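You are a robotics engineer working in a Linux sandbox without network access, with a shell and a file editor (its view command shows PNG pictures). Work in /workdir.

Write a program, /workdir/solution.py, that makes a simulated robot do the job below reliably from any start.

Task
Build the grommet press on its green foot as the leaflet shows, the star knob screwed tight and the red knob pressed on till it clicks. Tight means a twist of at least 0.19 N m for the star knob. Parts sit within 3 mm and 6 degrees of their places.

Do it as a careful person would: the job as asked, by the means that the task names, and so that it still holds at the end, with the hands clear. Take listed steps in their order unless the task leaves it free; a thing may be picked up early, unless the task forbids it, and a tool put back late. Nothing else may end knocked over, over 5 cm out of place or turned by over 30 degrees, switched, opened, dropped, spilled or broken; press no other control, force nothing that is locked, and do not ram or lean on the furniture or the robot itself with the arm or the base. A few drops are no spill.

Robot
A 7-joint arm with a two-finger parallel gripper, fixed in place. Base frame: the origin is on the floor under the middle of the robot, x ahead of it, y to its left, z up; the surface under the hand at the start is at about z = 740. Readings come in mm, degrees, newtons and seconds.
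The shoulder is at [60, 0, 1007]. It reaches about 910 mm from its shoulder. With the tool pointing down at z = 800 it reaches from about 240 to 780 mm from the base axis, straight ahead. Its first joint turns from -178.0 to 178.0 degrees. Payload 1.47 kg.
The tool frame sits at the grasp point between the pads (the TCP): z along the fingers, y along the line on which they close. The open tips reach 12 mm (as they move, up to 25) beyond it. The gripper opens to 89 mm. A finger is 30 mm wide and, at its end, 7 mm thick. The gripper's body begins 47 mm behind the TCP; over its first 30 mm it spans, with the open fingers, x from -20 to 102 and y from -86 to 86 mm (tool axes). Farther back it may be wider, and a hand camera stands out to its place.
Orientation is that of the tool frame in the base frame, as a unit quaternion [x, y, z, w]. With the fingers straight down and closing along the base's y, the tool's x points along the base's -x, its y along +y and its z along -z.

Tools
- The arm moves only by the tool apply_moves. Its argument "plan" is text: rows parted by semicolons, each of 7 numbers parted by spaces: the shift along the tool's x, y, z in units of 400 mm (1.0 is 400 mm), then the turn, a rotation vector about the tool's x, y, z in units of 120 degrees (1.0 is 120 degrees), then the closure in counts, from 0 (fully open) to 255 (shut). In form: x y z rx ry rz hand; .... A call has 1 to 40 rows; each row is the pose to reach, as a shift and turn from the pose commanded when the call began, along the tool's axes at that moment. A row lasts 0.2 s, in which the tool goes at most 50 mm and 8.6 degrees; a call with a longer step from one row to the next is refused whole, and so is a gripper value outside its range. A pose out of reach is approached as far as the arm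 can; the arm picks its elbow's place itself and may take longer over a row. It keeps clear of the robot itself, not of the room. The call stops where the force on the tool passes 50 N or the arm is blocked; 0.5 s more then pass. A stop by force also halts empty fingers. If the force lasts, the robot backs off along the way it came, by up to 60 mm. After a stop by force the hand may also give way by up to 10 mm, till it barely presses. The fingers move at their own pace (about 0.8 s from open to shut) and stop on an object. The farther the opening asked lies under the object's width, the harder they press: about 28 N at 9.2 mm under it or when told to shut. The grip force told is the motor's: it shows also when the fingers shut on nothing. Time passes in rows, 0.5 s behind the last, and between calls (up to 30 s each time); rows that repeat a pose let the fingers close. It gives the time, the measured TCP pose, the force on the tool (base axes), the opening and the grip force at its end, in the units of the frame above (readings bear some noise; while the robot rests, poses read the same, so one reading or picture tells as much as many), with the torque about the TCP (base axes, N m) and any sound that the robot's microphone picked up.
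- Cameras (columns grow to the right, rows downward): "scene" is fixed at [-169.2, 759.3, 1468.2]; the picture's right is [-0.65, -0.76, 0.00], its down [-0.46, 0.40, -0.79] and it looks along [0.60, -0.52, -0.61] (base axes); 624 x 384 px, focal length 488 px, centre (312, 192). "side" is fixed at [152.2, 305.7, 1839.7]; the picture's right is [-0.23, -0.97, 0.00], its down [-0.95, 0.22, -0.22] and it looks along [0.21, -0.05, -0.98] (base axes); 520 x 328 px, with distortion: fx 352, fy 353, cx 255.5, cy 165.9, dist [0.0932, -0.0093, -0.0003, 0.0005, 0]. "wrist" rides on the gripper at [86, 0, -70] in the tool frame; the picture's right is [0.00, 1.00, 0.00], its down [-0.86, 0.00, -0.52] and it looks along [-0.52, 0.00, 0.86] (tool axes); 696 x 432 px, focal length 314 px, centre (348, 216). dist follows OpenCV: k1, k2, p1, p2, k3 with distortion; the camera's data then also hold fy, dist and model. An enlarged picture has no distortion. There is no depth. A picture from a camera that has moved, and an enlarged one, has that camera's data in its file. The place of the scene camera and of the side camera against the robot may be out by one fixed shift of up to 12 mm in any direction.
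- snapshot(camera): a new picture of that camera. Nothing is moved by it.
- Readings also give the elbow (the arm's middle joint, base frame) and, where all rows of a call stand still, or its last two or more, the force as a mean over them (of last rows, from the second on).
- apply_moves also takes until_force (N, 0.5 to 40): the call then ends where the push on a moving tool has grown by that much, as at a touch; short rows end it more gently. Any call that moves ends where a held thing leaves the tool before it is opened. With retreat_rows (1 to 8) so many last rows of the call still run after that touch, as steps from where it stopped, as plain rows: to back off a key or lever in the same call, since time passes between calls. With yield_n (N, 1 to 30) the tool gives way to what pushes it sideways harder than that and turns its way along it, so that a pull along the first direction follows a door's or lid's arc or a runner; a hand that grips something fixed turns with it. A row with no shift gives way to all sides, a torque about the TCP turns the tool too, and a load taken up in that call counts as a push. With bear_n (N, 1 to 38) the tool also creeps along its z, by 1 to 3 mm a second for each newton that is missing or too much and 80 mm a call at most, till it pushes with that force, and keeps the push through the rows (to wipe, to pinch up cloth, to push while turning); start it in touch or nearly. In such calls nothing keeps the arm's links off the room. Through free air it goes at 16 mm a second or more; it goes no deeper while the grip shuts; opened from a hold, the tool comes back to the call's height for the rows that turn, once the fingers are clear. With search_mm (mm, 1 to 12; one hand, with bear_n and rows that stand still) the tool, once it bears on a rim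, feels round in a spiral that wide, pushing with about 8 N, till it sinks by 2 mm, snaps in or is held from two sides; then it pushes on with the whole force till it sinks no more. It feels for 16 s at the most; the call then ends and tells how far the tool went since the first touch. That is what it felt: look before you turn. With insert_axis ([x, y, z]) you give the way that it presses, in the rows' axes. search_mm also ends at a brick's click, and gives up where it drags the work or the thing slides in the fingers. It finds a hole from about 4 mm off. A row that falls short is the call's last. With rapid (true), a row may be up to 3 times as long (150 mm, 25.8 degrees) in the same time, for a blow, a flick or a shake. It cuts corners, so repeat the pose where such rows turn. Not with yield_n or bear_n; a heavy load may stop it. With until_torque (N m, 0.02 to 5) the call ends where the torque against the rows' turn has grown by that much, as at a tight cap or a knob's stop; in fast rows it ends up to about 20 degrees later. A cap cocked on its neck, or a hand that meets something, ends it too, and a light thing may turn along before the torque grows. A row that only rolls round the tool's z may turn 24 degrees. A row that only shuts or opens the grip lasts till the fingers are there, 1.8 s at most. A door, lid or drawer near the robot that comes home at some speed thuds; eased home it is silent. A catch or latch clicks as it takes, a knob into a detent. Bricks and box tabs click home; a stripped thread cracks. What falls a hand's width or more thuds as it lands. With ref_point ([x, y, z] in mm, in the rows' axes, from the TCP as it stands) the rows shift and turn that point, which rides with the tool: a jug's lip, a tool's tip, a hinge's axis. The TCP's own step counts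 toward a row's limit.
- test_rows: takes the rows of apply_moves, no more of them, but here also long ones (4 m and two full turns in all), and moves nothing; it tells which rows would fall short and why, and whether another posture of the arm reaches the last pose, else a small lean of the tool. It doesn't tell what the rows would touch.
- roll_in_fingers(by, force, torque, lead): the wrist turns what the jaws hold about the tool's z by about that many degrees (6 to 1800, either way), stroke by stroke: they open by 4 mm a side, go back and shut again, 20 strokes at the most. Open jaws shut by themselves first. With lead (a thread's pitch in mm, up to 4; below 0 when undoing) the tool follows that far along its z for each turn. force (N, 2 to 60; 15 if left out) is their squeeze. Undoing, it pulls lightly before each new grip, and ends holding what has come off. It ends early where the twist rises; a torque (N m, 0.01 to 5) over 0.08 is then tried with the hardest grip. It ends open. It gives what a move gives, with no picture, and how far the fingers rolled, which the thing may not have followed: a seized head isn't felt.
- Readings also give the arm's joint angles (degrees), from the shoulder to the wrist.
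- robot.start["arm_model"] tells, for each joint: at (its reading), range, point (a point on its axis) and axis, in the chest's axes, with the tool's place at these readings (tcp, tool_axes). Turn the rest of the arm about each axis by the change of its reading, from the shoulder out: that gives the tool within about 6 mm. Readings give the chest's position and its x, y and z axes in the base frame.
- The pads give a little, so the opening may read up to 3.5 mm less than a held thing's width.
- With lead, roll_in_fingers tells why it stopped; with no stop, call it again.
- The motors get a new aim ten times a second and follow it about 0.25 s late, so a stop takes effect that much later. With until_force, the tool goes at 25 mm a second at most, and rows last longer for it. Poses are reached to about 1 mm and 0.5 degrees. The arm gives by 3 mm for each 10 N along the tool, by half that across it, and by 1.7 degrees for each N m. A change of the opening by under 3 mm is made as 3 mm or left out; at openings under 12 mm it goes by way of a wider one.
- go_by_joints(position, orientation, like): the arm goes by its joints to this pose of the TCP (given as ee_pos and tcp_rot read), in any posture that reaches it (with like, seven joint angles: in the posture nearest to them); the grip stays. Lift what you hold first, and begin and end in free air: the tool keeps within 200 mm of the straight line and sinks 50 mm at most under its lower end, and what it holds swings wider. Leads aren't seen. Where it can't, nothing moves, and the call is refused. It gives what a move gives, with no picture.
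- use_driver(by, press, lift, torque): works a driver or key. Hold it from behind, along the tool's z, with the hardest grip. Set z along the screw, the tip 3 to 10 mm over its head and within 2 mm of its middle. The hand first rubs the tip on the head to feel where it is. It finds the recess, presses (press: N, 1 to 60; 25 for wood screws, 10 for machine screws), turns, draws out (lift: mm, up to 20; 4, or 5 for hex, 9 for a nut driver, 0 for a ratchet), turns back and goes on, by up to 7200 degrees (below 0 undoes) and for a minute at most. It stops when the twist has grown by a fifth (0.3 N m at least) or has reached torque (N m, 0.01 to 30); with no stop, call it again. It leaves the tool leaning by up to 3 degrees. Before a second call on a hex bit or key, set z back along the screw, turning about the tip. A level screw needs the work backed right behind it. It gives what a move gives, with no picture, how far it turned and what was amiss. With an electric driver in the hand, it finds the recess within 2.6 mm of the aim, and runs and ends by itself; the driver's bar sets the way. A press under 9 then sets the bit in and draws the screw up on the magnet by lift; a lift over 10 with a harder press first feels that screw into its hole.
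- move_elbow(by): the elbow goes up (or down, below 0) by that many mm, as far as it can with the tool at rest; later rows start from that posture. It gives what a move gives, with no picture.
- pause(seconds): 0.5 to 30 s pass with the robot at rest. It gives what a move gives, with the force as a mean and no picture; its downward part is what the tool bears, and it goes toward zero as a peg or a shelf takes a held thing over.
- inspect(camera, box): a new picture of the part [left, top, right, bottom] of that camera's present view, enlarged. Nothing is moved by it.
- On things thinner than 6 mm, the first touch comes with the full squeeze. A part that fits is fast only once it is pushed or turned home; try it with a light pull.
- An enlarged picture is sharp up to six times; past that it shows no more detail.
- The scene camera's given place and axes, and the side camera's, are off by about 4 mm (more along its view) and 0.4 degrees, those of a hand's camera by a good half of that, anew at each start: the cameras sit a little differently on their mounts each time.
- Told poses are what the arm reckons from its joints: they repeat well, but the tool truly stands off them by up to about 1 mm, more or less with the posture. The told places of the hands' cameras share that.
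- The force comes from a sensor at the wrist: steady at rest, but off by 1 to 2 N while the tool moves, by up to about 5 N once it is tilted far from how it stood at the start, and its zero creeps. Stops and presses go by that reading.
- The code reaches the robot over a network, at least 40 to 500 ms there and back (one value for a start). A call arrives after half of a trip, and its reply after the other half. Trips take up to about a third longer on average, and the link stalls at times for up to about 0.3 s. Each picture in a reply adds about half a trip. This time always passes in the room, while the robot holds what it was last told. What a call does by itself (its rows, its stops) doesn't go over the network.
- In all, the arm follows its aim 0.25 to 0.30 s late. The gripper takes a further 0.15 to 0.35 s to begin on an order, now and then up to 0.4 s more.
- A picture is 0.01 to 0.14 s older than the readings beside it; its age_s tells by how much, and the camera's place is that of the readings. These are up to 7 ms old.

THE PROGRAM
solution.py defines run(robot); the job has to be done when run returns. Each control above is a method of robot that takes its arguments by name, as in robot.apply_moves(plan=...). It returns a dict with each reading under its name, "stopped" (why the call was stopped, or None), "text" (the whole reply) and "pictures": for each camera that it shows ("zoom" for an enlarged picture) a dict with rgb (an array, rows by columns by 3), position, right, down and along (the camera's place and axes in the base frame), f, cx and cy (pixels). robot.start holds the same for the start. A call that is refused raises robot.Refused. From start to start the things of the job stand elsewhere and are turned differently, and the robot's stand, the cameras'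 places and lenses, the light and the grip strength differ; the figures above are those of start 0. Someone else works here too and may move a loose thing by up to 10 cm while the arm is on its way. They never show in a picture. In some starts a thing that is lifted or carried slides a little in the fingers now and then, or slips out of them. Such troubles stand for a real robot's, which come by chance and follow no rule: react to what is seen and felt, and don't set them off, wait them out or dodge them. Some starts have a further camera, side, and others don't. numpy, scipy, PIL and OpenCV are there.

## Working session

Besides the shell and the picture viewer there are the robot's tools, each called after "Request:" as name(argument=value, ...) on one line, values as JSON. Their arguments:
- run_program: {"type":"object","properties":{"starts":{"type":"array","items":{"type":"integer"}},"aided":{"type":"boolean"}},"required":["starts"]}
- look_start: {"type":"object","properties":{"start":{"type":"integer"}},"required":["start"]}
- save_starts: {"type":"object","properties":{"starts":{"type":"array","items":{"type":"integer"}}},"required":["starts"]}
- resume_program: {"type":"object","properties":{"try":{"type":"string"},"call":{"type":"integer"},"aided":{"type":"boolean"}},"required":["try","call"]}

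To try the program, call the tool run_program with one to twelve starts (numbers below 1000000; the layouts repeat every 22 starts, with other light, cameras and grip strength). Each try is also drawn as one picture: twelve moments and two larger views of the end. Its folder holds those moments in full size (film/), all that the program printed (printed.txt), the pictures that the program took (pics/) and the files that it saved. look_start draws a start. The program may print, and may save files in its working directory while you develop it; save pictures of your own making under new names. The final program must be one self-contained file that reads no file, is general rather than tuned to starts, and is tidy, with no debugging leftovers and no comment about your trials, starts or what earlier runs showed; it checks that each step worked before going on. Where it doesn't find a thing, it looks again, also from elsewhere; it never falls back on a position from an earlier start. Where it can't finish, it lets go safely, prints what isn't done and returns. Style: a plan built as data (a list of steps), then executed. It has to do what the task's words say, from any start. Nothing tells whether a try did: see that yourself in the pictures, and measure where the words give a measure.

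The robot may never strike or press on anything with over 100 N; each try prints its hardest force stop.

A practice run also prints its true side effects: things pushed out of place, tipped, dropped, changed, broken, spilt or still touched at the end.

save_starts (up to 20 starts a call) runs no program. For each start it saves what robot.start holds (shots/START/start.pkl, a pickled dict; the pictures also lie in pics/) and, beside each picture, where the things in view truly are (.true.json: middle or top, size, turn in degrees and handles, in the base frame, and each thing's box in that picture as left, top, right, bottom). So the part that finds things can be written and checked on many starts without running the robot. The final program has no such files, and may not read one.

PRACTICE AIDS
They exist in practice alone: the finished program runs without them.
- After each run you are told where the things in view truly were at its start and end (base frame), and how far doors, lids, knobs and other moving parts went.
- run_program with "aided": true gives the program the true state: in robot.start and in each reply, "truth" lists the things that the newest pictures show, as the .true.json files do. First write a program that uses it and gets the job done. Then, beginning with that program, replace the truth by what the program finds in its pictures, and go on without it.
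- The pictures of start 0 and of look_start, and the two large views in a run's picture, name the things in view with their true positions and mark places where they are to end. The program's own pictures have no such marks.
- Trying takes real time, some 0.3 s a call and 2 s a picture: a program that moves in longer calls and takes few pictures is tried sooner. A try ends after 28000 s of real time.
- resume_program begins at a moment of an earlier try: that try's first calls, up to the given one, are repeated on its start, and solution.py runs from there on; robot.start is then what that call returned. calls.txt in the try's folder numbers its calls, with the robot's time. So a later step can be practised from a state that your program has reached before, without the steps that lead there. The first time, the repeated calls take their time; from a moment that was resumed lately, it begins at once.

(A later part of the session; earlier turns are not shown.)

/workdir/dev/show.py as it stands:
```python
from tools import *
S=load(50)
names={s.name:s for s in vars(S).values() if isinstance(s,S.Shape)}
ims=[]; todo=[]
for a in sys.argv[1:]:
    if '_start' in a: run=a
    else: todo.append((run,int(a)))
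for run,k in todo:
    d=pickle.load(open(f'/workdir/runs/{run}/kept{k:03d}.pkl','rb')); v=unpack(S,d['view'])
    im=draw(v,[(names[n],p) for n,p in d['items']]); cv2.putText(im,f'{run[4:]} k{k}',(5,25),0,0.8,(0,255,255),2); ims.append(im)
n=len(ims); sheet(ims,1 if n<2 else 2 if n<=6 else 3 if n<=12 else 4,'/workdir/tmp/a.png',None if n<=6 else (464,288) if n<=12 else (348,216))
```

Request:
run_program(starts=[2,1,3])

```text
start 2: the program ran to its end; ended at 1020 s after 384 calls; force stops 0; side effects: none; picture: runs/016_start2/film.png
truly, at the start (base frame, mm): brass die middle [612.0, -132.0, 776.0], turned -110.0 degrees; square riser middle [294.0, -248.0, 772.0], turned -59.0 degrees; press head middle [453.0, -375.0, 759.0], turned 39.0 degrees; return spring middle [546.0, -17.0, 755.0], turned 91.0 degrees; steel ram middle [633.0, -75.0, 796.0], turned -110.0 degrees; star knob middle [269.0, -425.0, 752.0], turned -74.0 degrees; palm knob middle [589.0, -230.0, 757.0], turned -171.0 degrees; leaflet middle [658.0, -373.0, 873.0], turned -135.0 degrees; light switch rocker middle [767.0, -413.0, 1193.0], turned to 7.0 degrees (shut -7.0, open 7.0)
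truly, at the end (base frame, mm): brass die middle [523.0, -212.0, 772.0], turned -150.0 degrees; square riser middle [467.0, -269.0, 788.0], turned -46.0 degrees; press head middle [495.0, -241.0, 839.0], turned -135.0 degrees; return spring middle [523.0, -213.0, 868.0], turned 72.0 degrees; steel ram middle [523.0, -212.0, 852.0], turned -135.0 degrees; star knob middle [467.0, -269.0, 866.0], turned -13.0 degrees; palm knob middle [524.0, -212.0, 906.0], turned 39.0 degrees; leaflet middle [658.0, -373.0, 873.0], turned -135.0 degrees; light switch rocker middle [767.0, -413.0, 1193.0], turned to 7.0 degrees (shut -7.0, open 7.0)
truly, parts that move: light switch rocker turns from -7 (shut) to 7 (open) degrees: 7 at the start, 7 to 7 on the way, 7 at the end
The die is fitted.
The riser is fitted.
The head is fitted.
The star knob is fitted.
The spring is fitted.
The ram is fitted.
Trouble: the arm didn't reach its pose.
Trouble: the red knob wasn't found.
Trouble: the red knob wasn't found.
Trouble: there's no room to take the red knob.
Trouble: there's no room to take the red knob.
Trouble: the red knob wasn't found.
Trouble: there's no room to take the red knob.
Not done: the red knob.

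start 1: the program ran to its end; ended at 1322 s after 489 calls; force stops 0; side effects: none; picture: runs/016_start1/film.png
truly, at the start (base frame, mm): brass die middle [491.0, 333.0, 776.0], turned -112.0 degrees; square riser middle [552.0, -25.0, 772.0], turned 172.0 degrees; press head middle [657.0, 33.0, 759.0], turned 6.0 degrees; return spring middle [669.0, 295.0, 755.0], turned 41.0 degrees; steel ram middle [514.0, 388.0, 796.0], turned -112.0 degrees; star knob middle [781.0, 20.0, 752.0], turned -105.0 degrees; palm knob middle [578.0, 555.0, 756.0], turned 17.0 degrees
truly, at the end (base frame, mm): brass die middle [620.0, 220.0, 772.0], turned -91.0 degrees; square riser middle [620.0, 140.0, 788.0], turned 180.0 degrees; press head middle [621.0, 180.0, 839.0], turned -91.0 degrees; return spring middle [621.0, 221.0, 868.0], turned 4.0 degrees; steel ram middle [621.0, 220.0, 852.0], turned -135.0 degrees; star knob middle [620.0, 140.0, 866.0], turned 92.0 degrees; palm knob middle [621.0, 221.0, 906.0], turned 164.0 degrees; leaflet middle [832.0, 290.0, 873.0], turned -90.0 degrees; light switch rocker middle [934.0, 250.0, 1193.0], turned to 7.0 degrees (shut -7.0, open 7.0); die holder middle [503.0, 361.0, 758.0], turned -112.0 degrees
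truly, parts that move: light switch rocker turns from -7 (shut) to 7 (open) degrees: 7 at the start, 7 to 7 on the way, 7 at the end
The die is fitted.
The riser is fitted.
Trouble: the part slipped out of the fingers.
The head is fitted.
Trouble: the part slipped out of the fingers.
The star knob is fitted.
The spring is fitted.
The ram is fitted.
Trouble: the part slipped out of the fingers.
Trouble: the arm didn't reach its pose.
Trouble: the red knob wasn't found.
Trouble: the red knob wasn't found.
Trouble: the red knob wasn't found.
Trouble: the red knob wasn't found.
Trouble: the red knob wasn't found.
Not done: the red knob.

start 3: the program ran to its end; ended at 1189 s after 461 calls; force stops 1, the hardest at 52 N; side effects: none; picture: runs/016_start3/film.png
truly, at the start (base frame, mm): brass die middle [499.0, 253.0, 776.0], turned -126.0 degrees; square riser middle [457.0, -200.0, 772.0], turned -94.0 degrees; press head middle [540.0, -118.0, 759.0], turned -96.0 degrees; return spring middle [603.0, 195.0, 755.0], turned 18.0 degrees; steel ram middle [534.0, 301.0, 796.0], turned -126.0 degrees; star knob middle [618.0, -150.0, 752.0], turned -2.0 degrees; palm knob middle [452.0, 440.0, 756.0], turned 72.0 degrees; die holder middle [516.0, 277.0, 758.0], turned -126.0 degrees; leaflet middle [744.0, 130.0, 873.0], turned -90.0 degrees
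truly, at the end (base frame, mm): brass die middle [520.0, 120.0, 772.0], turned -90.0 degrees; square riser middle [520.0, 40.0, 788.0], turned -91.0 degrees; press head middle [521.0, 80.0, 839.0], turned -91.0 degrees; return spring middle [522.0, 121.0, 868.0], turned -24.0 degrees; steel ram middle [521.0, 120.0, 852.0], turned -150.0 degrees; star knob middle [520.0, 40.0, 866.0], turned 30.0 degrees; palm knob middle [521.0, 121.0, 906.0], turned 31.0 degrees; leaflet middle [744.0, 130.0, 873.0], turned -90.0 degrees; die holder middle [516.0, 277.0, 758.0], turned -126.0 degrees; light switch rocker middle [834.0, 150.0, 1193.0], turned to 7.0 degrees (shut -7.0, open 7.0)
truly, parts that move: light switch rocker turns from -7 (shut) to 7 (open) degrees: 7 at the start, 7 to 7 on the way, 7 at the end
The die is fitted.
Trouble: the part slipped out of the fingers.
The riser is fitted.
Trouble: the part slipped out of the fingers.
The head is fitted.
Trouble: the star knob isn't where it was seen.
The star knob is fitted.
The spring is fitted.
The ram is fitted.
Trouble: the arm didn't reach its pose.
Trouble: there's no room to take the red knob.
Trouble: the red knob isn't where it was seen.
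Trouble: the arm didn't reach its pose.
Trouble: there's no room to take the red knob.
Trouble: the red knob wasn't found.
Trouble: the red knob wasn't found.
Not done: the red knob.
```

```bash
cd /workdir/runs; cut -c1-260 016_start2/log.txt | sed -n '1,200p'
```

```text
foot [0.79 0.43]
calibrate [ 467.3 -268.9  740. ] 45.13 [0.75 0.77 0.81 0.76]
finds holder [1.56 0.91 0.88] [[ 623.22 -102.92  758.  ]]
finds red knob [1.59 0.71 0.64] [[ 589.76 -229.79  756.5 ]]
finds head [1.45 0.75 0.68] [[ 453.39 -374.59  759.5 ] [ 511.82 -375.77  759.5 ] [ 432.27 -393.79  759.5 ]]
finds riser [1.58 0.75 0.67] [[ 294.83 -248.13  772.  ] [ 276.7  -416.96  772.  ] [954.75  95.02 772.  ]]
finds star knob [1.58 0.87 0.58] [[ 269.47 -425.29  752.  ] [950.81  99.89 752.  ]]
finds spring [1.20 0.57 0.44] [[546.28 -16.73 755.  ] [663.3  -92.06 755.  ]]
== die t=48 at [ 330.8 -220.  1079.3] F [0.1 0.3 0. ] T [-0.05  0.02  0.  ] op 88.7 gf 0 j [-62 -27  17 123   8  83 143]
grasp die 25.11 roll 53.19 lean 0.00 0.00 to tilt 0.00 hold [ 0.    0.   41.15] width 22 40 slack 154.73
measure die [ 612.98 -131.34  761.96] -110.14 moved [ 0.09 -0.25 -0.04] score 0.84 k0
measure die [ 612.88 -131.47  761.98] -110.14 moved [-0.1  -0.13  0.02] score 0.85 k1
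width 21.80 miss [ 0.91 -0.12 -0.17] [ 0.4  -0.1  -0.02] t=76 at [ 613.5 -130.8  803.3] F [ 0.09  0.2  -0.09] T [-0.01  0.04  0.  ] op 21.8 gf 28 j [-40  35  31 103 -23  49 -38]
in hand die [[-0.03 -0.03 -0.87 -0.05] [-0.03 -0.03 -0.87 -0.05] [ 1.58 -0.04 -2.48 -0.02]] [0.80 0.80 0.70] k2
target foot [0.21 0.11 0.04] -0.05 0.77 k3
inserted [ 0.18 -0.08 11.37] [-0.2   0.31  0.04] t=86 at [ 524.5 -212.4  811.6] F [ 0.  -0.2 -0.3] T [0.02 0.02 0.  ] op 21.8 gf 28 j [-47  22  24 118 -12  42 -16] stopped in row 5: the force on the tool  None
inserted [-0.05 -0.07 -0.53] [-0.1   0.25  0.04] t=88 at [ 524.7 -212.2  799.7] F [-3.7  1.1  6.4] T [-0.01  0.1   0.  ] op 21.8 gf 28 j [-47  23  23 118 -13  41 -15]  None
seated die [-0.67  0.18  0.02] [ 0.03 -0.   -0.  ] 0.86 k4
== riser t=96 at [ 524.9 -210.8  970.2] F [ 0.4  0.4 -0.4] T [-0.05  0.07  0.  ] op 34.3 gf 0 j [-48   8  25 107  -4  65 -22]
grasp riser 13.78 roll -12.84 lean 0.00 0.00 to tilt 0.00 hold [ 0.    0.   72.85] width 32 50 slack 151.56
measure riser [ 294.7  -247.96  740.02] 30.56 moved [-0.13  0.17  0.02] score 0.93 k5
measure riser [ 294.74 -247.86  739.96] 30.55 moved [ 0.05  0.1  -0.06] score 0.92 k6
width 32.00 miss [-0.36  0.3  -0.49] [ 0.1  -0.06 -0.12] t=109 at [ 294.3 -247.7  813.3] F [0.01 0.01 0.07] T [ 0.02 -0.01  0.  ] op 32.0 gf 28 j [-62  -8  15 154   4  33  10]
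in hand riser [[ 0.08 -0.51  0.21 -0.19] [ 0.08 -0.51  0.21 -0.19] [ 0.02 -0.45  0.28 -0.18]] [0.89 0.89 0.89] k7
target foot [-0.22  0.02 -0.17] -0.00 0.71 k8
inserted [ 0.3  -0.61  0.25] [-0.24 -0.2   0.21] t=124 at [ 466.7 -269.2  829.2] F [-0.1  1.1  0.2] T [-0.03  0.07  0.  ] op 32.0 gf 28 j [-55  15  22 124  -8  42  17] stopped in row 25: the force on the tool None
seated riser [-0.07 -0.02 -0.36] [0.06 0.04 0.18] 0.85 k9
== head t=133 at [ 467.9 -269.9  970.4] F [0.1 0.1 0. ] T [-0.02  0.01  0.  ] op 43.9 gf 0 j [-55   4  22 112  -2  64  12]
grasp head 18.28 roll 82.80 lean 0.00 0.00 to tilt 0.00 hold [41.    0.   31.35] width 22 40 slack 181.66
measure head [ 484.43 -349.37  740.07] -141.04 moved [0.06 0.04 0.07] score 0.76 k10
measure head [ 484.6  -349.17  740.14] -141.08 moved [0.17 0.21 0.07] score 0.70 k11
width 22.10 miss [-0.07 -0.08  0.29] [-0.   -0.   -0.24] t=146 at [ 452.6 -374.9  771.2] F [-0.08  0.02  0.23] T [-0.07 -0.01 -0.04] op 22.1 gf 28 j [-63  32  21 111 -17  40 -72]
in hand head [[ 0.39 -0.53 -0.24 -0.05] [ 0.39 -0.53 -0.24 -0.05] [ 1.44 -0.45 -0.79 -0.07]] [0.60 0.60 0.73] k12
target foot [-0.18 -0.05 -0.08] -0.04 0.84 k13
inserted [-1.13 -0.4  -0.16] [ 0.26  0.22 -0.31] t=162 at [ 495.3 -241.   850.9] F [-3.3 -1.2  3.8] T [ 0.02  0.18 -0.04] op 22.1 gf 28 j [-44  14  16 120  -6  47 110]  None
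seated head [-0.12 -0.25 -0.94] [0.04 0.29 0.01] 0.68 k14
== star knob t=171 at [ 496.3 -239.2  970.3] F [ 0.2  0.2 -0.3] T [-0.02  0.03 -0.01] op 34.3 gf 0 j [-43   6  15 110  -2  65 108]
grasp star knob 26.50 roll -9.91 lean 0.00 0.00 to tilt 0.00 hold [ 0.    0.   30.54] width 37.50 55.50 slack 250.67
measure star knob [ 269.63 -425.38  740.02] 46.39 moved [ 0.15 -0.09  0.02] score 0.80 k15
measure star knob [ 269.71 -425.55  740.04] 46.42 moved [ 0.08 -0.16  0.01] score 0.79 k16
width 36.00 miss [-0.41 -0.53  0.07] [-0.32 -0.05  0.16] t=184 at [ 270.1 -425.   770.5] F [0.17 0.06 0.09] T [0.   0.05 0.  ] op 36.0 gf 27 j [-64  20   0 128  -1  33  11]
in hand star knob [[-0.08 -0.08 -0.44 -0.19] [-0.08 -0.08 -0.44 -0.19] [-0.7  -0.09  0.08 -0.01]] [0.73 0.73 0.73] k17
target foot [-0.1  -0.09  0.05] -0.02 0.66 k18
inserted [-0.07 -0.54  9.04] [0.07 0.09 0.07] t=197 at [ 467.2 -268.8  894. ] F [-0.6  0.2  0. ] T [-0.13 -0.14 -0.02] op 36.0 gf 28 j [-47   8  14 120  -3  52 -17] stopped in row 4: the force on the tool  None
screw t=262 at [ 466.7 -268.7  889.8] F [-0.12  0.12 -0.12] T [-0.01 -0.03  0.  ] op 54.4 gf 0 j [-13   9 -21 120   4  52 148] {'stopped': None, 'fingers rolled': 1070.0, 'strokes': 7}
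screw t=326 at [ 467.1 -269.   885.6] F [-0.11  0.09 -0.23] T [-0.01 -0.03  0.  ] op 54.4 gf 0 j [ -7  10 -27 120   6  51 157] {'stopped': None, 'fingers rolled': 910.0, 'strokes': 6}
screw t=351 at [ 466.9 -268.2  885. ] F [-0.22  0.09 -0.21] T [-0.01 -0.04  0.  ] op 54.4 gf 0 j [-12   9 -22 121   5  50  95] {'stopped': 'the twist at the wrist rose to the torque asked for', 'fingers rolled': 134.0, 'strokes': 3}
seated star knob [ 0.04  0.01 -0.1 ] [-0.04 -0.02  2.27] 0.70 k19
== spring t=360 at [ 467.3 -267.9  970.2] F [ 0.1 -0.1 -0.2] T [0.01 0.01 0.  ] op 49.3 gf 0 j [-11   4 -23 112   2  64  98]
grasp spring 26.57 roll 1.96 lean 0.00 0.00 to tilt 0.00 hold [ 0.    0.   33.42] width 20.60 38.60 slack 238.02
measure spring [546.47 -17.03 739.97] 48.10 moved [ 0.19 -0.3  -0.03] score 0.72 k20
measure spring [547.02 -17.36 739.99] 48.10 moved [ 0.55 -0.33  0.02] score 0.66 k21
width 20.70 miss [-0.42  0.24  0.01] [0.23 0.11 0.11] t=376 at [546.6 -17.6 773.4] F [-0.02  0.21 -0.11] T [-0.03 -0.01  0.01] op 20.7 gf 28 j [  1  21  -3 125   2  34  -4]
in hand spring [[-0.06 -0.28 -0.16 -0.03] [-0.06 -0.28 -0.16 -0.03] [  4.8    0.    -4.2  -11.32]] [0.74 0.74 0.61] k22
target head [ 0.68 -0.06 -0.01] -0.29 0.63 k23
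inserted [ 0.36 -0.07 -0.76] [ 0.21 -0.14 -0.05] t=386 at [ 524.2 -212.4  886.8] F [-0.2  0.2  0.3] T [-0.03 -0.01  0.  ] op 20.7 gf 28 j [-12  13 -14 115   4  52  -9] stopped in row 3: the force on the tool  None
seated spring [ 0.37  0.54 -1.4 ] [ 0.    0.05 48.03] 0.77 k24
== ram t=394 at [ 523.9 -212.5  969.6] F [-0.1  0.1 -0.2] T [ 0.   -0.01  0.  ] op 32.6 gf 0 j [-11   8 -14 107   2  65  -8]
grasp ram 17.86 roll 2.27 lean 0.00 0.00 to tilt 0.00 hold [-0.   -0.   98.25] width 24 42 slack 139.58
measure ram [634.01 -75.24 744.97] -110.14 moved [ 0.46 -0.48 -0.03] score 0.77 k25
measure ram [634.12 -75.26 744.9 ] -110.14 moved [ 0.11 -0.02 -0.07] score 0.76 k26
width 23.50 miss [ 0.12 -0.68  0.65] [ 0.12  0.11 -0.1 ] t=408 at [634.3 -74.6 842.5] F [-0.1   0.15 -0.04] T [ 0.01 -0.03  0.  ] op 23.5 gf 28 j [ -3  28  -5 100   3  52  -5]
in hand ram [[-0.   -0.63  0.   -0.06] [-0.   -0.63  0.   -0.06] [ 0.8   0.07 -0.21 -1.28]] [0.65 0.65 0.58] k27
target head [ 0.4  -0.03 -0.01] -0.20 0.63 k28
inserted [-0.79  0.81 -0.59] [0.08 0.2  0.05] t=422 at [ 524.7 -213.   899. ] F [-1.8  1.   4.3] T [-0.01  0.04 -0.01] op 23.5 gf 28 j [-11  12 -14 114   4  54   2]  None
seated ram [-0.46  0.5  -1.3 ] [-0.01 -0.01  0.  ] 0.69 k29
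== red knob t=432 at [ 524.4 -212.1  969.5] F [-0.17  0.1  -0.25] T [ 0.03 -0.01  0.  ] op 35.7 gf 0 j [-11   8 -14 107   2  66   4]
grasp red knob 11.27 roll 146.18 lean 10.00 10.00 to tilt 0.00 hold [ 6.72  0.   41.83] width 44 62 slack 105.30
measure red knob [ 589.56 -230.29  740.04] 0.00 moved [-0.2  -0.5   0.04] score 0.78 k30
measure red knob [ 589.55 -230.42  740.02] 0.00 moved [-0.01 -0.13 -0.01] score 0.74 k31
width 43.20 miss [-0.38 -0.24 -0.12] [-0.01  0.07 -0.03] t=451 at [ 592.9 -236.7  781.9] F [-0.03  0.08 -0.45] T [ 0.01 -0.03 -0.01] op 43.2 gf 28 j [ -30   41    5   89    3   59 -148]
in hand red knob [[ 0.04  0.01 -1.33  0.01] [ 0.04  0.01 -1.33  0.01] [-1.61 -0.17  1.29  2.78]] [0.65 0.65 0.88] k32
target ram [-0.01  0.14  0.01] 0.00 0.44 k33
inserted [-0.71  0.44  2.06] [-0.25  0.01 -0.1 ] t=467 at [ 517.7 -208.4  932.4] F [-0.1  0.1  0.8] T [-0.02 -0.01  0.  ] op 43.2 gf 27 j [-17   4  -8 121   0  49   6] stopped in row 5: the force on the tool  None
click 22 [ 3.17 -1.14  0.89] t=482 at [ 526.9 -213.2  947.9] F [-0.4  0.2  1.3] T [ 0.02  0.04 -0.01] op 0.0 gf 20 j [-17   9  -8 110   2  61   4] None stopped in row 22: the force on the tool
click 32 [ 3.57 -1.24 -0.71] t=487 at [ 527.3 -213.3  946.3] F [-3.7  2.4 28.8] T [ 0.14  0.37 -0.01] op 0.0 gf 22 j [-17   9  -8 110   2  60   4] snap 
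TROUBLE the arm didn't reach its pose t=488 at [ 520.  -210.9  951.8] F [ 0.1  0.2 -0.2] T [-0.02  0.01  0.  ] op 0.0 gf 20 j [-17   8  -8 110   1  63   5]
looked round
sighting red knob [ 523.04 -212.9   903.45] tilt 0.00 score 0.00 [k34 k35]
finds red knob [0.81 0.76 0.70 0.59] [[ 516.59 -388.06  758.83] [ 684.57 -195.02  758.83] [ 533.96 -618.39  761.81]]
looked round
sighting red knob [ 526.33 -401.35  756.48] tilt 0.00 score 0.32 [k36 k37]
looked round
sighting red knob [ 671.38 -217.56  760.04] tilt 105.35 score 0.42 [k38 k39]
finds red knob [0.81 0.76 0.70 0.59] [[ 516.59 -388.06  758.83] [ 684.57 -195.02  758.83] [ 533.96 -618.39  761.81]]
looked round
sighting red knob [ 528.4  -399.34  753.14] tilt 77.09 score 0.39 [k40 k41]
== red knob t=606 at [ 455.5 -409.9  969.3] F [ 0.   0.1 -0.2] T [0.   0.01 0.  ] op 0.0 gf 21 j [-17  22 -35  92  13  70 106]
TROUBLE the red knob wasn't found t=606 at [ 455.5 -409.9  969.3] F [ 0.   0.1 -0.2] T [0.   0.01 0.  ] op 0.0 gf 21 j [-17  22 -35  92  13  70 106]
looked round
sighting red knob [ 523.04 -212.9   903.45] tilt 0.00 score 0.00 [k42 k43]
finds red knob [1.08 0.98 0.82 0.74] [[ 550.94 -250.59  758.83] [ 570.99 -622.38  756.5 ]]
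looked round
sighting red knob [ 569.56 -234.25  753.95] tilt 70.98 score 0.32 [k44 k45]
looked round
sighting red knob [ 569.5  -626.47  758.86] tilt 57.89 score 0.33 [k46 k47]
finds red knob [1.03 1.00 0.95 0.90] [[ 549.25 -252.26  758.83] [ 558.63 -228.61  756.5 ] [ 525.39 -261.4   756.5 ]]
looked round
sighting red knob [ 566.23 -231.23  753.3 ] tilt 62.76 score 0.29 [k48 k49]
== red knob t=732 at [ 433.2 -192.8 1080.3] F [-0.1  0.1 -0.6] T [-0.02 -0.02  0.  ] op 0.0 gf 21 j [-27 -11   0 111   0  81   0]
TROUBLE the red knob wasn't found t=732 at [ 433.2 -192.8 1080.3] F [-0.1  0.1 -0.6] T [-0.02 -0.02  0.  ] op 0.0 gf 21 j [-27 -11   0 111   0  81   0]
looked round
sighting red knob [ 523.04 -212.9   903.45] tilt 0.00 score 0.00 [k50 k51]
finds red knob [0.61 0.60 0.57] [[ 567.49 -618.44  758.83]]
looked round
sighting red knob [ 560.08 -609.7   758.86] tilt 58.20 score 0.55 [k52 k53]
== red knob t=778 at [ 395.3 -527.7 1049.6] F [ 0.1 -0.1 -0.4] T [ 0.01  0.02 -0.01] op 0.0 gf 21 j [-44  36 -25  57  14  90 106]
grasp red knob none
grasp red knob none
grasp red knob none
grasp red knob none
grasp red knob none
TROUBLE there's no room to take the red knob t=778 at [ 395.3 -527.7 1049.6] F [ 0.1 -0.1 -0.4] T [ 0.01  0.02 -0.01] op 0.0 gf 21 j [-44  36 -25  57  14  90 106]
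looked round
sighting red knob [ 523.04 -212.9   903.45] tilt 0.00 score 0.00 [k54 k55]
finds red knob [0.85 0.75 0.70 0.57] [[ 503.77 -375.07  758.83] [ 534.33 -621.43  761.81] [ 684.27 -195.68  758.83]]
looked round
sighting red knob [ 531.5 -370.1  757.9] tilt 106.33 score 0.44 [k56 k57]
looked round
sighting red knob [ 551.15 -626.71  750.28] tilt 61.47 score 0.55 [k58 k59]
== red knob t=855 at [ 440.8 -498.3 1048.6] F [ 0.2 -0.1 -0.3] T [ 0.02  0.03 -0.01] op 0.0 gf 20 j [-34  38 -35  56  21  92  -9]
grasp red knob none
grasp red knob none
grasp red knob none
grasp red knob none
grasp red knob none
TROUBLE there's no room to take the red knob t=855 at [ 440.8 -498.3 1048.6] F [ 0.2 -0.1 -0.3] T [ 0.02  0.03 -0.01] op 0.0 gf 20 j [-34  38 -35  56  21  92  -9]
looked round
sighting red knob [ 523.04 -212.9   903.45] tilt 0.00 score 0.00 [k60 k61]
finds red knob [1.05 1.00 0.80 0.70] [[ 552.19 -247.67  758.83] [ 570.63 -622.58  756.5 ]]
looked round
sighting red knob [ 573.35 -237.22  771.17] tilt 74.89 score 0.32 [k62 k63]
looked round
sighting red knob [ 563.33 -631.8   758.87] tilt 58.02 score 0.34 [k64 k65]
finds red knob [1.08 1.00 0.97 0.89] [[ 554.22 -260.03  761.81] [ 561.09 -234.52  756.5 ]]
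looked round
sighting red knob [ 569.27 -235.91  751.98] tilt 62.23 score 0.40 [k66 k67]
== red knob t=974 at [ 431.1 -195.8 1079.5] F [ 0.6 -0.4 -0.1] T [0.06 0.09 0.  ] op 0.0 gf 20 j [-28 -12   0 111   0  80   0]
TROUBLE the red knob wasn't found t=974 at [ 431.1 -195.8 1079.5] F [ 0.6 -0.4 -0.1] T [0.06 0.09 0.  ] op 0.0 gf 20 j [-28 -12   0 111   0  80   0]
looked round
sighting red knob [ 523.04 -212.9   903.45] tilt 0.00 score 0.00 [k68 k69]
finds red knob [0.62 0.60 0.56] [[ 567.69 -618.27  758.83]]
looked round
sighting red knob [ 561.08 -608.87  758.87] tilt 58.09 score 0.57 [k70 k71]
== red knob t=1020 at [ 395.2 -527.6 1049.2] F [ 0.3 -0.2  0. ] T [ 0.04  0.05 -0.01] op 0.0 gf 21 j [-44  36 -24  56  14  91 107]
grasp red knob none
grasp red knob none
grasp red knob none
grasp red knob none
grasp red knob none
TROUBLE there's no room to take the red knob t=1020 at [ 395.2 -527.6 1049.2] F [ 0.3 -0.2  0. ] T [ 0.04  0.05 -0.01] op 0.0 gf 21 j [-44  36 -24  56  14  91 107]
```

```bash
cd /workdir/runs; cut -c1-250 016_start1/log.txt | grep -v "^looked" | sed -n '1,150p'
```

```text
foot [0.75 0.40]
calibrate [620.3  140.87 740.  ] 89.87 [0.67 0.77 0.72 0.69]
finds holder [1.61 1.12 1.00] [[504.59 361.61 758.  ] [494.79 338.37 758.  ]]
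finds red knob [1.52 0.98 0.59] [[580.06 557.47 756.5 ]]
finds head [1.38 0.71 0.70] [[658.61  32.87 759.5 ] [684.9   35.57 759.5 ] [630.61  29.78 759.5 ]]
finds riser [1.52 0.66 0.56] [[553.6  -24.42 772.  ] [785.69  16.1  772.  ]]
finds star knob [1.58 0.74 0.64] [[783.21  19.36 752.  ] [696.76 732.88 752.  ]]
finds spring [1.03 0.53 0.42] [[670.16 295.76 755.  ] [584.65 528.9  755.  ] [755.81  18.9  755.  ]]
== die t=80 at [ 411.6  230.1 1079.7] F [ 0.3  0.1 -0.2] T [-0.01  0.04  0.  ] op 88.9 gf 0 j [ 32 -11   1 111   0  81   0]
grasp die 25.20 roll -0.08 lean 0.00 0.00 to tilt 0.00 hold [ 0.   -0.   41.15] width 22 40 slack 175.88
measure die [491.57 333.37 762.02] -112.46 moved [-1.55 -0.52  0.02] score 0.74 k0
measure die [491.14 333.41 762.01] -112.46 moved [-0.43  0.04 -0.  ] score 0.64 k1
width 21.40 miss [-0.08  0.2  -0.04] [-0.15  0.07 -0.16] t=94 at [491.2 333.2 803.2] F [ 0.07  0.14 -0.03] T [-0.02  0.    0.  ] op 21.4 gf 27 j [ 34  26   4 110  -3  43   2]
in hand die [[-0.02 -0.21  0.59 -0.05] [-0.02 -0.21  0.59 -0.05] [ 1.5  -0.14 -1.23  4.48]] [0.80 0.80 0.58] k2
target foot [ 0.12 -0.23  0.39] 0.01 0.67 k3
inserted [ 0.42 -0.25  0.21] [ 0.11 -0.41 -0.29] t=105 at [620.4 220.3 799.2] F [-3.7 -1.6  6.7] T [0.02 0.08 0.03] op 21.4 gf 28 j [ 20  37   2  94  -2  49 -36]  None
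seated die [-0.03  0.06  0.68] [ 0.01  0.01 -0.  ] 0.85 k4
== riser t=116 at [620.9 220.3 970. ] F [ 0.  -0.3 -0.2] T [0.04 0.01 0.  ] op 34.3 gf 0 j [ 19  27   4  81  -2  73 -37]
grasp riser 13.77 roll -6.14 lean 0.00 0.00 to tilt 0.00 hold [ 0.   -0.   72.85] width 32 50 slack 227.21
measure riser [552.78 -24.05 740.26] 81.44 moved [-0.82  0.38  0.26] score 0.87 k5
measure riser [552.89 -23.91 740.59] 81.56 moved [0.11 0.14 0.32] score 0.89 k6
width 32.00 miss [0.21 0.67 0.44] [0.24 0.1  0.05] t=130 at [553.  -24.6 813. ] F [-0.05 -0.07 -0.12] T [0.03 0.01 0.  ] op 32.0 gf 28 j [  7  18 -10 123   5  40   2]
in hand riser [[-0.11 -0.53  0.42  0.12] [-0.11 -0.53  0.42  0.12] [ 0.7  -0.22 -0.26 -0.04]] [0.87 0.87 0.73] k7
target foot [0.19 0.19 0.45] -0.07 0.61 k8
inserted [ 0.11 -0.05  0.67] [ 0.1  -0.25  0.22] t=146 at [620.8 140.3 829.1] F [-4.5 -1.4  7.2] T [ 0.07  0.05 -0.01] op 32.0 gf 28 j [ 18  30  -5 100   4  50  11]  None
seated riser [ 0.12 -0.58  1.53] [-0.04  0.06  0.52] 0.81 k9
== head t=156 at [620.7 140.8 970.1] F [ 0.2 -0.3 -0.2] T [0.04 0.03 0.  ] op 44.1 gf 0 j [18 21 -5 89  2 70 13]
grasp head 26.03 roll 2.85 lean 0.00 0.00 to tilt 0.00 hold [41.   -0.   31.35] width 22 40 slack 126.17
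measure head [696.9   37.77 740.48] -174.14 moved [-1.42  0.74  0.48] score 0.70 k10
measure head [697.31  37.86 740.95] -174.08 moved [0.41 0.09 0.47] score 0.69 k11
width 21.80 miss [0.11 0.64 1.  ] [-0.23 -0.01  0.07] t=170 at [656.7  33.  771.3] F [-0.09 -0.28  0.02] T [0.01 0.21 0.  ] op 21.8 gf 29 j [ 8 39 -5 96  4 46 -5]
TROUBLE the part slipped out of the fingers t=174 at [652.8  48.4 924.9] F [ 0.1 -0.2 -0.1] T [0.03 0.02 0.  ] op 0.0 gf 22 j [10 26 -7 89  3 65  7]
sighting head [621.01 180.77 846.11] tilt 0.03 score 0.14 [k12 k13]
finds head [1.30 1.22 1.08 1.00] [[663.63  35.64 759.5 ] [626.49  27.76 797.92] [587.28 106.11 797.92]]
sighting head [662.7   37.11 760.32] tilt 0.00 score 0.71 [k14 k15]
== head t=248 at [699.6 -17.9 969.9] F [ 0.2  0.  -0.4] T [0.   0.03 0.01] op 0.0 gf 22 j [ 14  38 -25  66  15  79  47]
grasp head 24.03 roll 11.54 lean 0.00 0.00 to tilt 0.00 hold [41.    0.   31.35] width 22 40 slack 121.80
measure head [700.97  47.22 740.95] -164.97 moved [-0.28 -0.25  0.13] score 0.71 k16
measure head [701.08  47.3  741.11] -164.94 moved [0.11 0.08 0.16] score 0.72 k17
width 21.80 miss [-0.36 -0.15  0.46] [ 0.34  0.05 -0.  ] t=277 at [661.1  36.7 772. ] F [ 0.36 -0.2  -0.16] T [ 0.06  0.07 -0.01] op 21.8 gf 28 j [ 12  40 -10  95  10  46 -18]
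in hand head [[ 0.68 -0.34  0.12  0.01] [ 0.68 -0.34  0.12  0.01] [ 0.76 -0.28  0.04 -0.03]] [0.68 0.68 0.68] k18
target foot [ 0.45 -0.01  0.11] 0.15 0.78 k19
inserted [-0.34 -0.1   0.89] [ 0.12  0.37 -0.21] t=294 at [620.7 181.4 851.5] F [-3.5 -1.4  4.8] T [-0.08 -0.11 -0.06] op 21.8 gf 28 j [ 38  32 -25  96  15  56  99]  None
seated head [ 0.63 -0.61 -0.14] [-0.02  0.22  0.09] 0.66 k20
== star knob t=304 at [620.6 181.1 969.9] F [ 0.5 -0.2 -0.2] T [ 0.02  0.07 -0.01] op 34.3 gf 0 j [ 38  25 -26  86  12  72 101]
grasp star knob none
grasp star knob 25.24 roll -135.17 lean 5.00 5.00 to tilt 0.00 hold [-0.   -1.13 26.94] width 42.60 60.60 slack 17.35
measure star knob [781.81  21.38 740.01] 15.02 moved [-1.4   2.02  0.01] score 0.49 k21
measure star knob [781.85  21.4  740.08] 14.81 moved [0.04 0.02 0.07] score 0.47 k22
width 41.30 miss [ 0.7  -0.54 -0.44] [-0.16 -0.02 -0.  ] t=321 at [780.9  19.7 767.4] F [ 0.48 -0.03 -0.28] T [0.01 0.08 0.01] op 41.3 gf 28 j [ 12  67 -25  49  29  65 125]
in hand star knob [[-0.01 -0.45 -0.47 -0.04] [-0.01 -0.45 -0.47 -0.04] [-2.4  -0.24  1.44 -0.07]] [0.42 0.42 0.50] k23
put down star knob True [ 0.27 -0.22 -0.89] [581.81 -69.04 752.  ] t=337 at [583.9 -69.6 766.9] F [ 0.4 -0.3 -0.4] T [ 0.04  0.06 -0.01] op 41.3 gf 28 j [  1  31  -9 109   6  45 -10]
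== star knob t=347 at [583.  -70.2 970.4] F [ 0.2 -0.1 -0.5] T [0.02 0.03 0.  ] op 54.2 gf 0 j [  2  11 -10 103   2  66  -9]
grasp star knob 26.48 roll -22.46 lean 0.00 0.00 to tilt 0.00 hold [ 0.    0.   30.54] width 37.50 55.50 slack 198.25
measure star knob [583.61 -68.94 740.13] 149.95 moved [1.81 0.09 0.13] score 0.67 k24
measure star knob [583.35 -69.04 740.18] 149.87 moved [-0.26 -0.1   0.05] score 0.66 k25
width 35.90 miss [ 0.49 -0.45 -0.48] [-0.31 -0.27 -0.22] t=360 at [584.  -68.9 771.2] F [ 0.32 -0.28 -0.51] T [0.04 0.05 0.  ] op 35.9 gf 28 j [  3  28 -11 114   8  38  17]
TROUBLE the part slipped out of the fingers t=363 at [594.6  -5.8 793.4] F [ 0.2 -0.8 -0.5] T [ 0.1   0.02 -0.01] op 2.3 gf 3 j [  6  26  -7 113   4  42   8]
sighting star knob [619.61 140.18 866.27] tilt 0.00 score 0.23 [k26 k27]
finds star knob [1.68 1.32 1.20 1.19] [[605.71 -22.38 752.  ] [904.79 532.12 756.07] [617.27 744.71 756.07]]
sighting star knob [604.96 -21.36 752.41] tilt 0.00 score 0.72 [k28 k29]
== star knob t=421 at [603.9 -87.  969.4] F [ 0.5 -0.6 -0.5] T [ 0.11  0.07 -0.01] op 0.0 gf 22 j [  8  16 -20  97   6  68  79]
grasp star knob 26.51 roll -10.12 lean 0.00 0.00 to tilt 0.00 hold [-0.    0.   30.54] width 37.50 55.50 slack 179.22
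measure star knob [604.81 -21.48 740.55] -12.57 moved [-0.15 -0.12  0.14] score 0.73 k30
measure star knob [604.71 -21.61 740.76] -12.59 moved [-0.1  -0.13  0.21] score 0.76 k31
width 35.90 miss [ 0.31 -0.39  0.19] [0.15 0.33 0.04] t=438 at [605.1 -21.3 771.1] F [ 0.45 -0.61 -0.58] T [0.1  0.06 0.  ] op 35.9 gf 28 j [  3  30  -5 111   4  39   7]
in hand star knob [[-0.1  -0.14 -1.45 -0.11] [-0.1  -0.14 -1.45 -0.11] [-0.04 -0.12 -1.54 -0.11]] [0.67 0.67 0.67] k32
target foot [-0.11 -0.16  0.15] 0.02 0.59 k33
inserted [ 0.08 -0.3  10.06] [-0.16  0.25 -0.32] t=450 at [620.7 140.6 896. ] F [-1.5 -2.4  6.9] T [0.05 0.31 0.02] op 35.9 gf 28 j [ 10  24   5  97  -2  59 -14]  None
screw t=518 at [620.9 141.2 892.3] F [-0.03 -1.15 -1.  ] T [ 0.13  0.06 -0.01] op 54.2 gf 0 j [ 31  26 -20  97  10  58 158] {'stopped': None, 'fingers rolled': 1080.0, 'strokes': 7}
screw t=585 at [619.5 140.1 890.5] F [ 0.52 -0.69 -0.62] T [0.12 0.06 0.  ] op 54.2 gf 0 j [ 31  26 -20  98  10  58 158] {'stopped': None, 'fingers rolled': 900.0, 'strokes': 6}
screw t=612 at [620.  140.1 889.7] F [ 0.33 -0.46 -0.59] T [0.1  0.01 0.  ] op 54.2 gf 0 j [ 23  25 -10  98   4  58 100] {'stopped': 'the twist at the wrist rose to the torque asked for', 'fingers rolled': 133.0, 'strokes': 3}
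seated star knob [ 0.42 -0.27  1.71] [ 0.01 -0.06  1.73] 0.65 k34
== spring t=621 at [619.6 139.9 969.7] F [ 0.2 -0.4 -0.7] T [0.05 0.02 0.01] op 49.1 gf 0 j [ 23  21 -10  89   4  70 100]
grasp spring 24.39 roll 34.14 lean 0.00 0.00 to tilt 0.00 hold [ 0.   -0.   33.42] width 20.60 38.60 slack 46.52
measure spring [669.26 294.86 740.02] -23.95 moved [-0.9  -0.9   0.02] score 0.64 k35
measure spring [669.37 295.62 740.08] -23.95 moved [0.11 0.76 0.06] score 0.62 k36
width 20.70 miss [-0.77  0.71 -0.4 ] [ 0.21 -0.14  0.1 ] t=637 at [669.6 294.6 773.9] F [ 0.35 -0.41 -0.52] T [0.06 0.03 0.01] op 20.7 gf 28 j [ 17  56  14  66 -13  60 -28]
in hand spring [[-0.11 -0.62  0.21 -0.01] [-0.11 -0.62  0.21 -0.01] [  2.37   0.     3.02 -15.13]] [0.67 0.67 0.52] k37
target head [ 0.13  0.37 -0.01] -0.10 0.59 k38
inserted [ 0.13  1.06 -0.59] [ 0.03 -0.34 -0.16] t=648 at [620.8 220.9 887. ] F [-0.7 -1.3  4.1] T [ 0.03  0.12 -0.01] op 20.7 gf 28 j [14 30  9 90 -6 61  1]  None
seated spring [-0.22  0.96  0.09] [-0.02 -0.01 48.03] 0.76 k39
== ram t=657 at [620.4 221.1 969.3] F [ 0.7 -0.7 -0.6] T [0.11 0.09 0.01] op 32.8 gf 0 j [14 27  9 81 -5 73  1]
grasp ram 17.89 roll -2.94 lean 0.00 0.00 to tilt 0.00 hold [ 0.   -0.   98.25] width 24 42 slack 118.54
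measure ram [514.08 388.65 744.98] -112.46 moved [-1.97 -0.68 -0.02] score 0.67 k40
measure ram [513.43 388.47 745.02] -112.46 moved [-0.64 -0.18  0.04] score 0.72 k41
width 23.80 miss [0.76 0.93 0.27] [-0.04  0.11 -0.16] t=672 at [514.6 388.2 843. ] F [ 0.5  -0.62 -0.75] T [0.04 0.05 0.01] op 23.8 gf 28 j [ 28  33  15  94 -10  54   9]
in hand ram [[-0.05 -0.76 -0.43  0.18] [ 0.05 -0.75 -2.86 -0.15] [-0.85 -0.46 -1.91 -1.28]] [0.43 0.72 0.71] k42
target head [ 0.45  0.38 -0.05] -0.12 0.60 k43
inserted [-0.06  0.12 -0.8 ] [ 0.01 -0.06 -0.02] t=688 at [621.9 220.8 902. ] F [-1.8 -1.7  3.3] T [0.05 0.17 0.  ] op 23.8 gf 28 j [16 29  8 89 -4 62  9]  None
seated ram [-0.97  0.04 -0.73] [-0.02 -0.02 -0.  ] 0.65 k44
== red knob t=698 at [621.4 221.1 970.1] F [ 0.7  -0.61 -0.6 ] T [0.07 0.12 0.01] op 35.5 gf 0 j [16 26  8 81 -4 72  9]
grasp red knob 18.31 roll -2.18 lean 15.00 15.00 to tilt 0.00 hold [ 3.03 -0.   32.3 ] width 44 62 slack 26.41
measure red knob [577.48 556.19 740.01] 0.00 moved [-2.58 -1.28  0.01] score 0.67 k45
measure red knob [577.03 555.92 739.99] 0.00 moved [-0.45 -0.27 -0.02] score 0.59 k46
width 43.70 miss [ 0.88 -0.    0.63] [-0.37 -0.09  0.25] t=714 at [575.6 554.5 771.9] F [ 0.95 -0.67 -0.51] T [0.12 0.11 0.06] op 43.7 gf 28 j [ 41  64  12  57 -15  46   9]
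TROUBLE the part slipped out of the fingers t=719 at [591.7 431.1 818.6] F [ 1.  -0.6 -0.8] T [0.1  0.11 0.05] op 0.8 gf 2 j [ 31  42  10  87 -13  38  12]
sighting red knob [619.65 220.17 903.45] tilt 0.00 score 0.00 [k47 k48]
finds red knob [1.38 1.31 1.14 1.07] [[550.53 490.83 758.83]]
sighting red knob [549.65 489.95 758.83] tilt 58.04 score 0.62 [k49 k50]
== red knob t=783 at [561.2 430.7 969.6] F [ 0.9 -0.7 -0.6] T [0.11 0.12 0.  ] op 0.0 gf 20 j [41 42 -1 56  1 82 55]
grasp red knob 16.56 roll -52.74 lean 55.97 2.14 to tilt 0.00 hold [-6.65  0.   38.24] width 44 62 slack 128.96
measure red knob [562.85 489.43 750.12] 174.79 moved [-0.74  0.77  0.02] score 0.59 k51
measure red knob [562.99 489.1  750.19] 174.54 moved [ 0.14 -0.33  0.08] score 0.64 k52
width 44.10 miss [-0.88 -0.27 -0.43] [ 0.13 -0.12 -0.07] t=801 at [533.5 493.7 775.5] F [ 0.92 -0.72 -0.71] T [ 0.05 -0.01  0.08] op 44.1 gf 28 j [ 78  53 -29  92 -62  33 107]
in hand red knob [[ 0.06 -0.59  1.66  0.01] [ 0.13 -0.62  1.33 -0.  ] [-0.84 -0.18  2.13  2.86]] [0.46 0.40 0.55] k53
target ram [ 0.39  0.1  -0.1 ] 0.00 0.41 k54
inserted [0.25 0.2  3.67] [ 0.29 -0.01  0.01] t=816 at [626.3 221.9 930.1] F [ 0.7 -0.7  0.3] T [0.07 0.09 0.  ] op 44.1 gf 28 j [22 31 -1 80  1 71  6] stopped in row 5: the force on the tool  None
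click 22 [0.16 0.92 2.  ] t=832 at [620.9 221.9 948.9] F [ 0.8 -1.3  1.7] T [0.08 0.12 0.01] op 0.0 gf 20 j [22 27 -1 84  0 69  6] None stopped in row 24: the force on the tool
click 32 [1.36 1.42 0.8 ] t=838 at [622.1 222.4 947.7] F [-4.8 -3.6 27. ] T [-0.08  0.45  0.01] op 0.0 gf 22 j [22 27 -1 84  0 68  6] snap 
TROUBLE the arm didn't reach its pose t=839 at [618.7 220.2 949.9] F [ 0.7 -0.7 -0.5] T [0.1  0.11 0.  ] op 0.0 gf 21 j [22 27 -1 83  0 71  6]
sighting red knob [619.65 220.17 903.45] tilt 0.00 score 0.00 [k55 k56]
finds red knob [1.00 1.00 1.00 0.98] [[746.72  82.53 761.81] [933.8   47.1  761.81]]
sighting red knob [753.84  93.92 758.83] tilt 57.97 score 0.32 [k57 k58]
sighting red knob [934.94  36.61 755.44] tilt 49.05 score 0.32 [k59 k60]
finds red knob [1.00 1.00 1.00 0.98] [[746.72  82.53 761.81] [933.8   47.1  761.81]]
sighting red knob [764.76  89.76 772.85] tilt 72.80 score 0.33 [k61 k62]
== red knob t=952 at [707.  133.9 969.2] F [ 0.5 -1.  -0.2] T [0.14 0.08 0.01] op 0.0 gf 21 j [   8   42    6   57   -4   81 -114]
TROUBLE the red knob wasn't found t=952 at [707.  133.9 969.2] F [ 0.5 -1.  -0.2] T [0.14 0.08 0.01] op 0.0 gf 21 j [   8   42    6   57   -4   81 -114]
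sighting red knob [619.65 220.17 903.45] tilt 0.00 score 0.00 [k63 k64]
finds red knob [1.08 1.05 0.94 0.85] [[677.15 208.16 758.83] [679.   233.46 758.83]]
sighting red knob [668.11 197.07 750.95] tilt 77.51 score 0.30 [k65 k66]
sighting red knob [666.22 248.44 758.84] tilt 57.95 score 0.31 [k67 k68]
finds red knob [1.04 1.00 0.90 0.87] [[681.66 198.74 761.81] [680.16 225.8  761.81]]
sighting red knob [668.08 196.8  752.51] tilt 76.88 score 0.29 [k69 k70]
== red knob t=1056 at [679.3 230.7 969.5] F [ 0.3 -1.  -0.4] T [0.15 0.06 0.01] op 0.0 gf 21 j [ 11  43  17  56 -11  82 -22]
TROUBLE the red knob wasn't found t=1056 at [679.3 230.7 969.5] F [ 0.3 -1.  -0.4] T [0.15 0.06 0.01] op 0.0 gf 21 j [ 11  43  17  56 -11  82 -22]
sighting red knob [619.65 220.17 903.45] tilt 0.00 score 0.00 [k71 k72]
finds red knob [] []
finds red knob [] []
== red knob t=1108 at [671.  181.9 968.8] F [ 0.4 -1.4 -0.4] T [0.2  0.06 0.02] op 0.0 gf 21 j [ 8 36 14 68 -9 78 59]
TROUBLE the red knob wasn't found t=1108 at [671.  181.9 968.8] F [ 0.4 -1.4 -0.4] T [0.2  0.06 0.02] op 0.0 gf 21 j [ 8 36 14 68 -9 78 59]
sighting red knob [619.65 220.17 903.45] tilt 0.00 score 0.00 [k73 k74]
finds red knob [1.03 1.02 1.00 0.98] [[743.3   83.52 761.81] [935.51  44.22 761.81]]
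sighting red knob [755.43 100.63 758.85] tilt 58.00 score 0.30 [k75 k76]
sighting red knob [934.42  51.63 756.22] tilt 48.57 score 0.32 [k77 k78]
finds red knob [1.03 1.02 1.00 0.98] [[743.3   83.52 761.81] [935.51  44.22 761.81]]
sighting red knob [754.52  97.01 758.83] tilt 57.99 score 0.29 [k79 k80]
== red knob t=1217 at [718.6  23.6 969.2] F [ 0.4 -1.2  0.2] T [0.17 0.06 0.01] op 0.0 gf 21 j [ 10  42 -15  57  10  82 110]
TROUBLE the red knob wasn't found t=1217 at [718.6  23.6 969.2] F [ 0.4 -1.2  0.2] T [0.17 0.06 0.01] op 0.0 gf 21 j [ 10  42 -15  57  10  82 110]
sighting red knob [619.65 220.17 903.45] tilt 0.00 score 0.00 [k81 k82]
finds red knob [1.04 1.03 0.92 0.88] [[677.16 208.05 758.83] [674.38 237.85 756.5 ]]
sighting red knob [667.14 224.26 753.83] tilt 79.61 score 0.27 [k83 k84]
sighting red knob [666.1  249.07 758.83] tilt 57.96 score 0.32 [k85 k86]
finds red knob [1.03 0.96 0.84 0.82] [[680.34 197.25 761.81] [680.15 228.81 758.83]]
sighting red knob [673.15 176.42 754.  ] tilt 71.86 score 0.30 [k87 k88]
== red knob t=1322 at [704.3 148.6 969.3] F [ 0.4 -1.2  0.1] T [0.17 0.07 0.  ] op 0.0 gf 21 j [ 23  44 -18  55  12  83  50]
TROUBLE the red knob wasn't found t=1322 at [704.3 148.6 969.3] F [ 0.4 -1.2  0.1] T [0.17 0.07 0.  ] op 0.0 gf 21 j [ 23  44 -18  55  12  83  50]
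```

```bash
cd /workdir/dev; python3 show.py 016_start2 34 35 52 53 38 39
```

```text
(no output)
```

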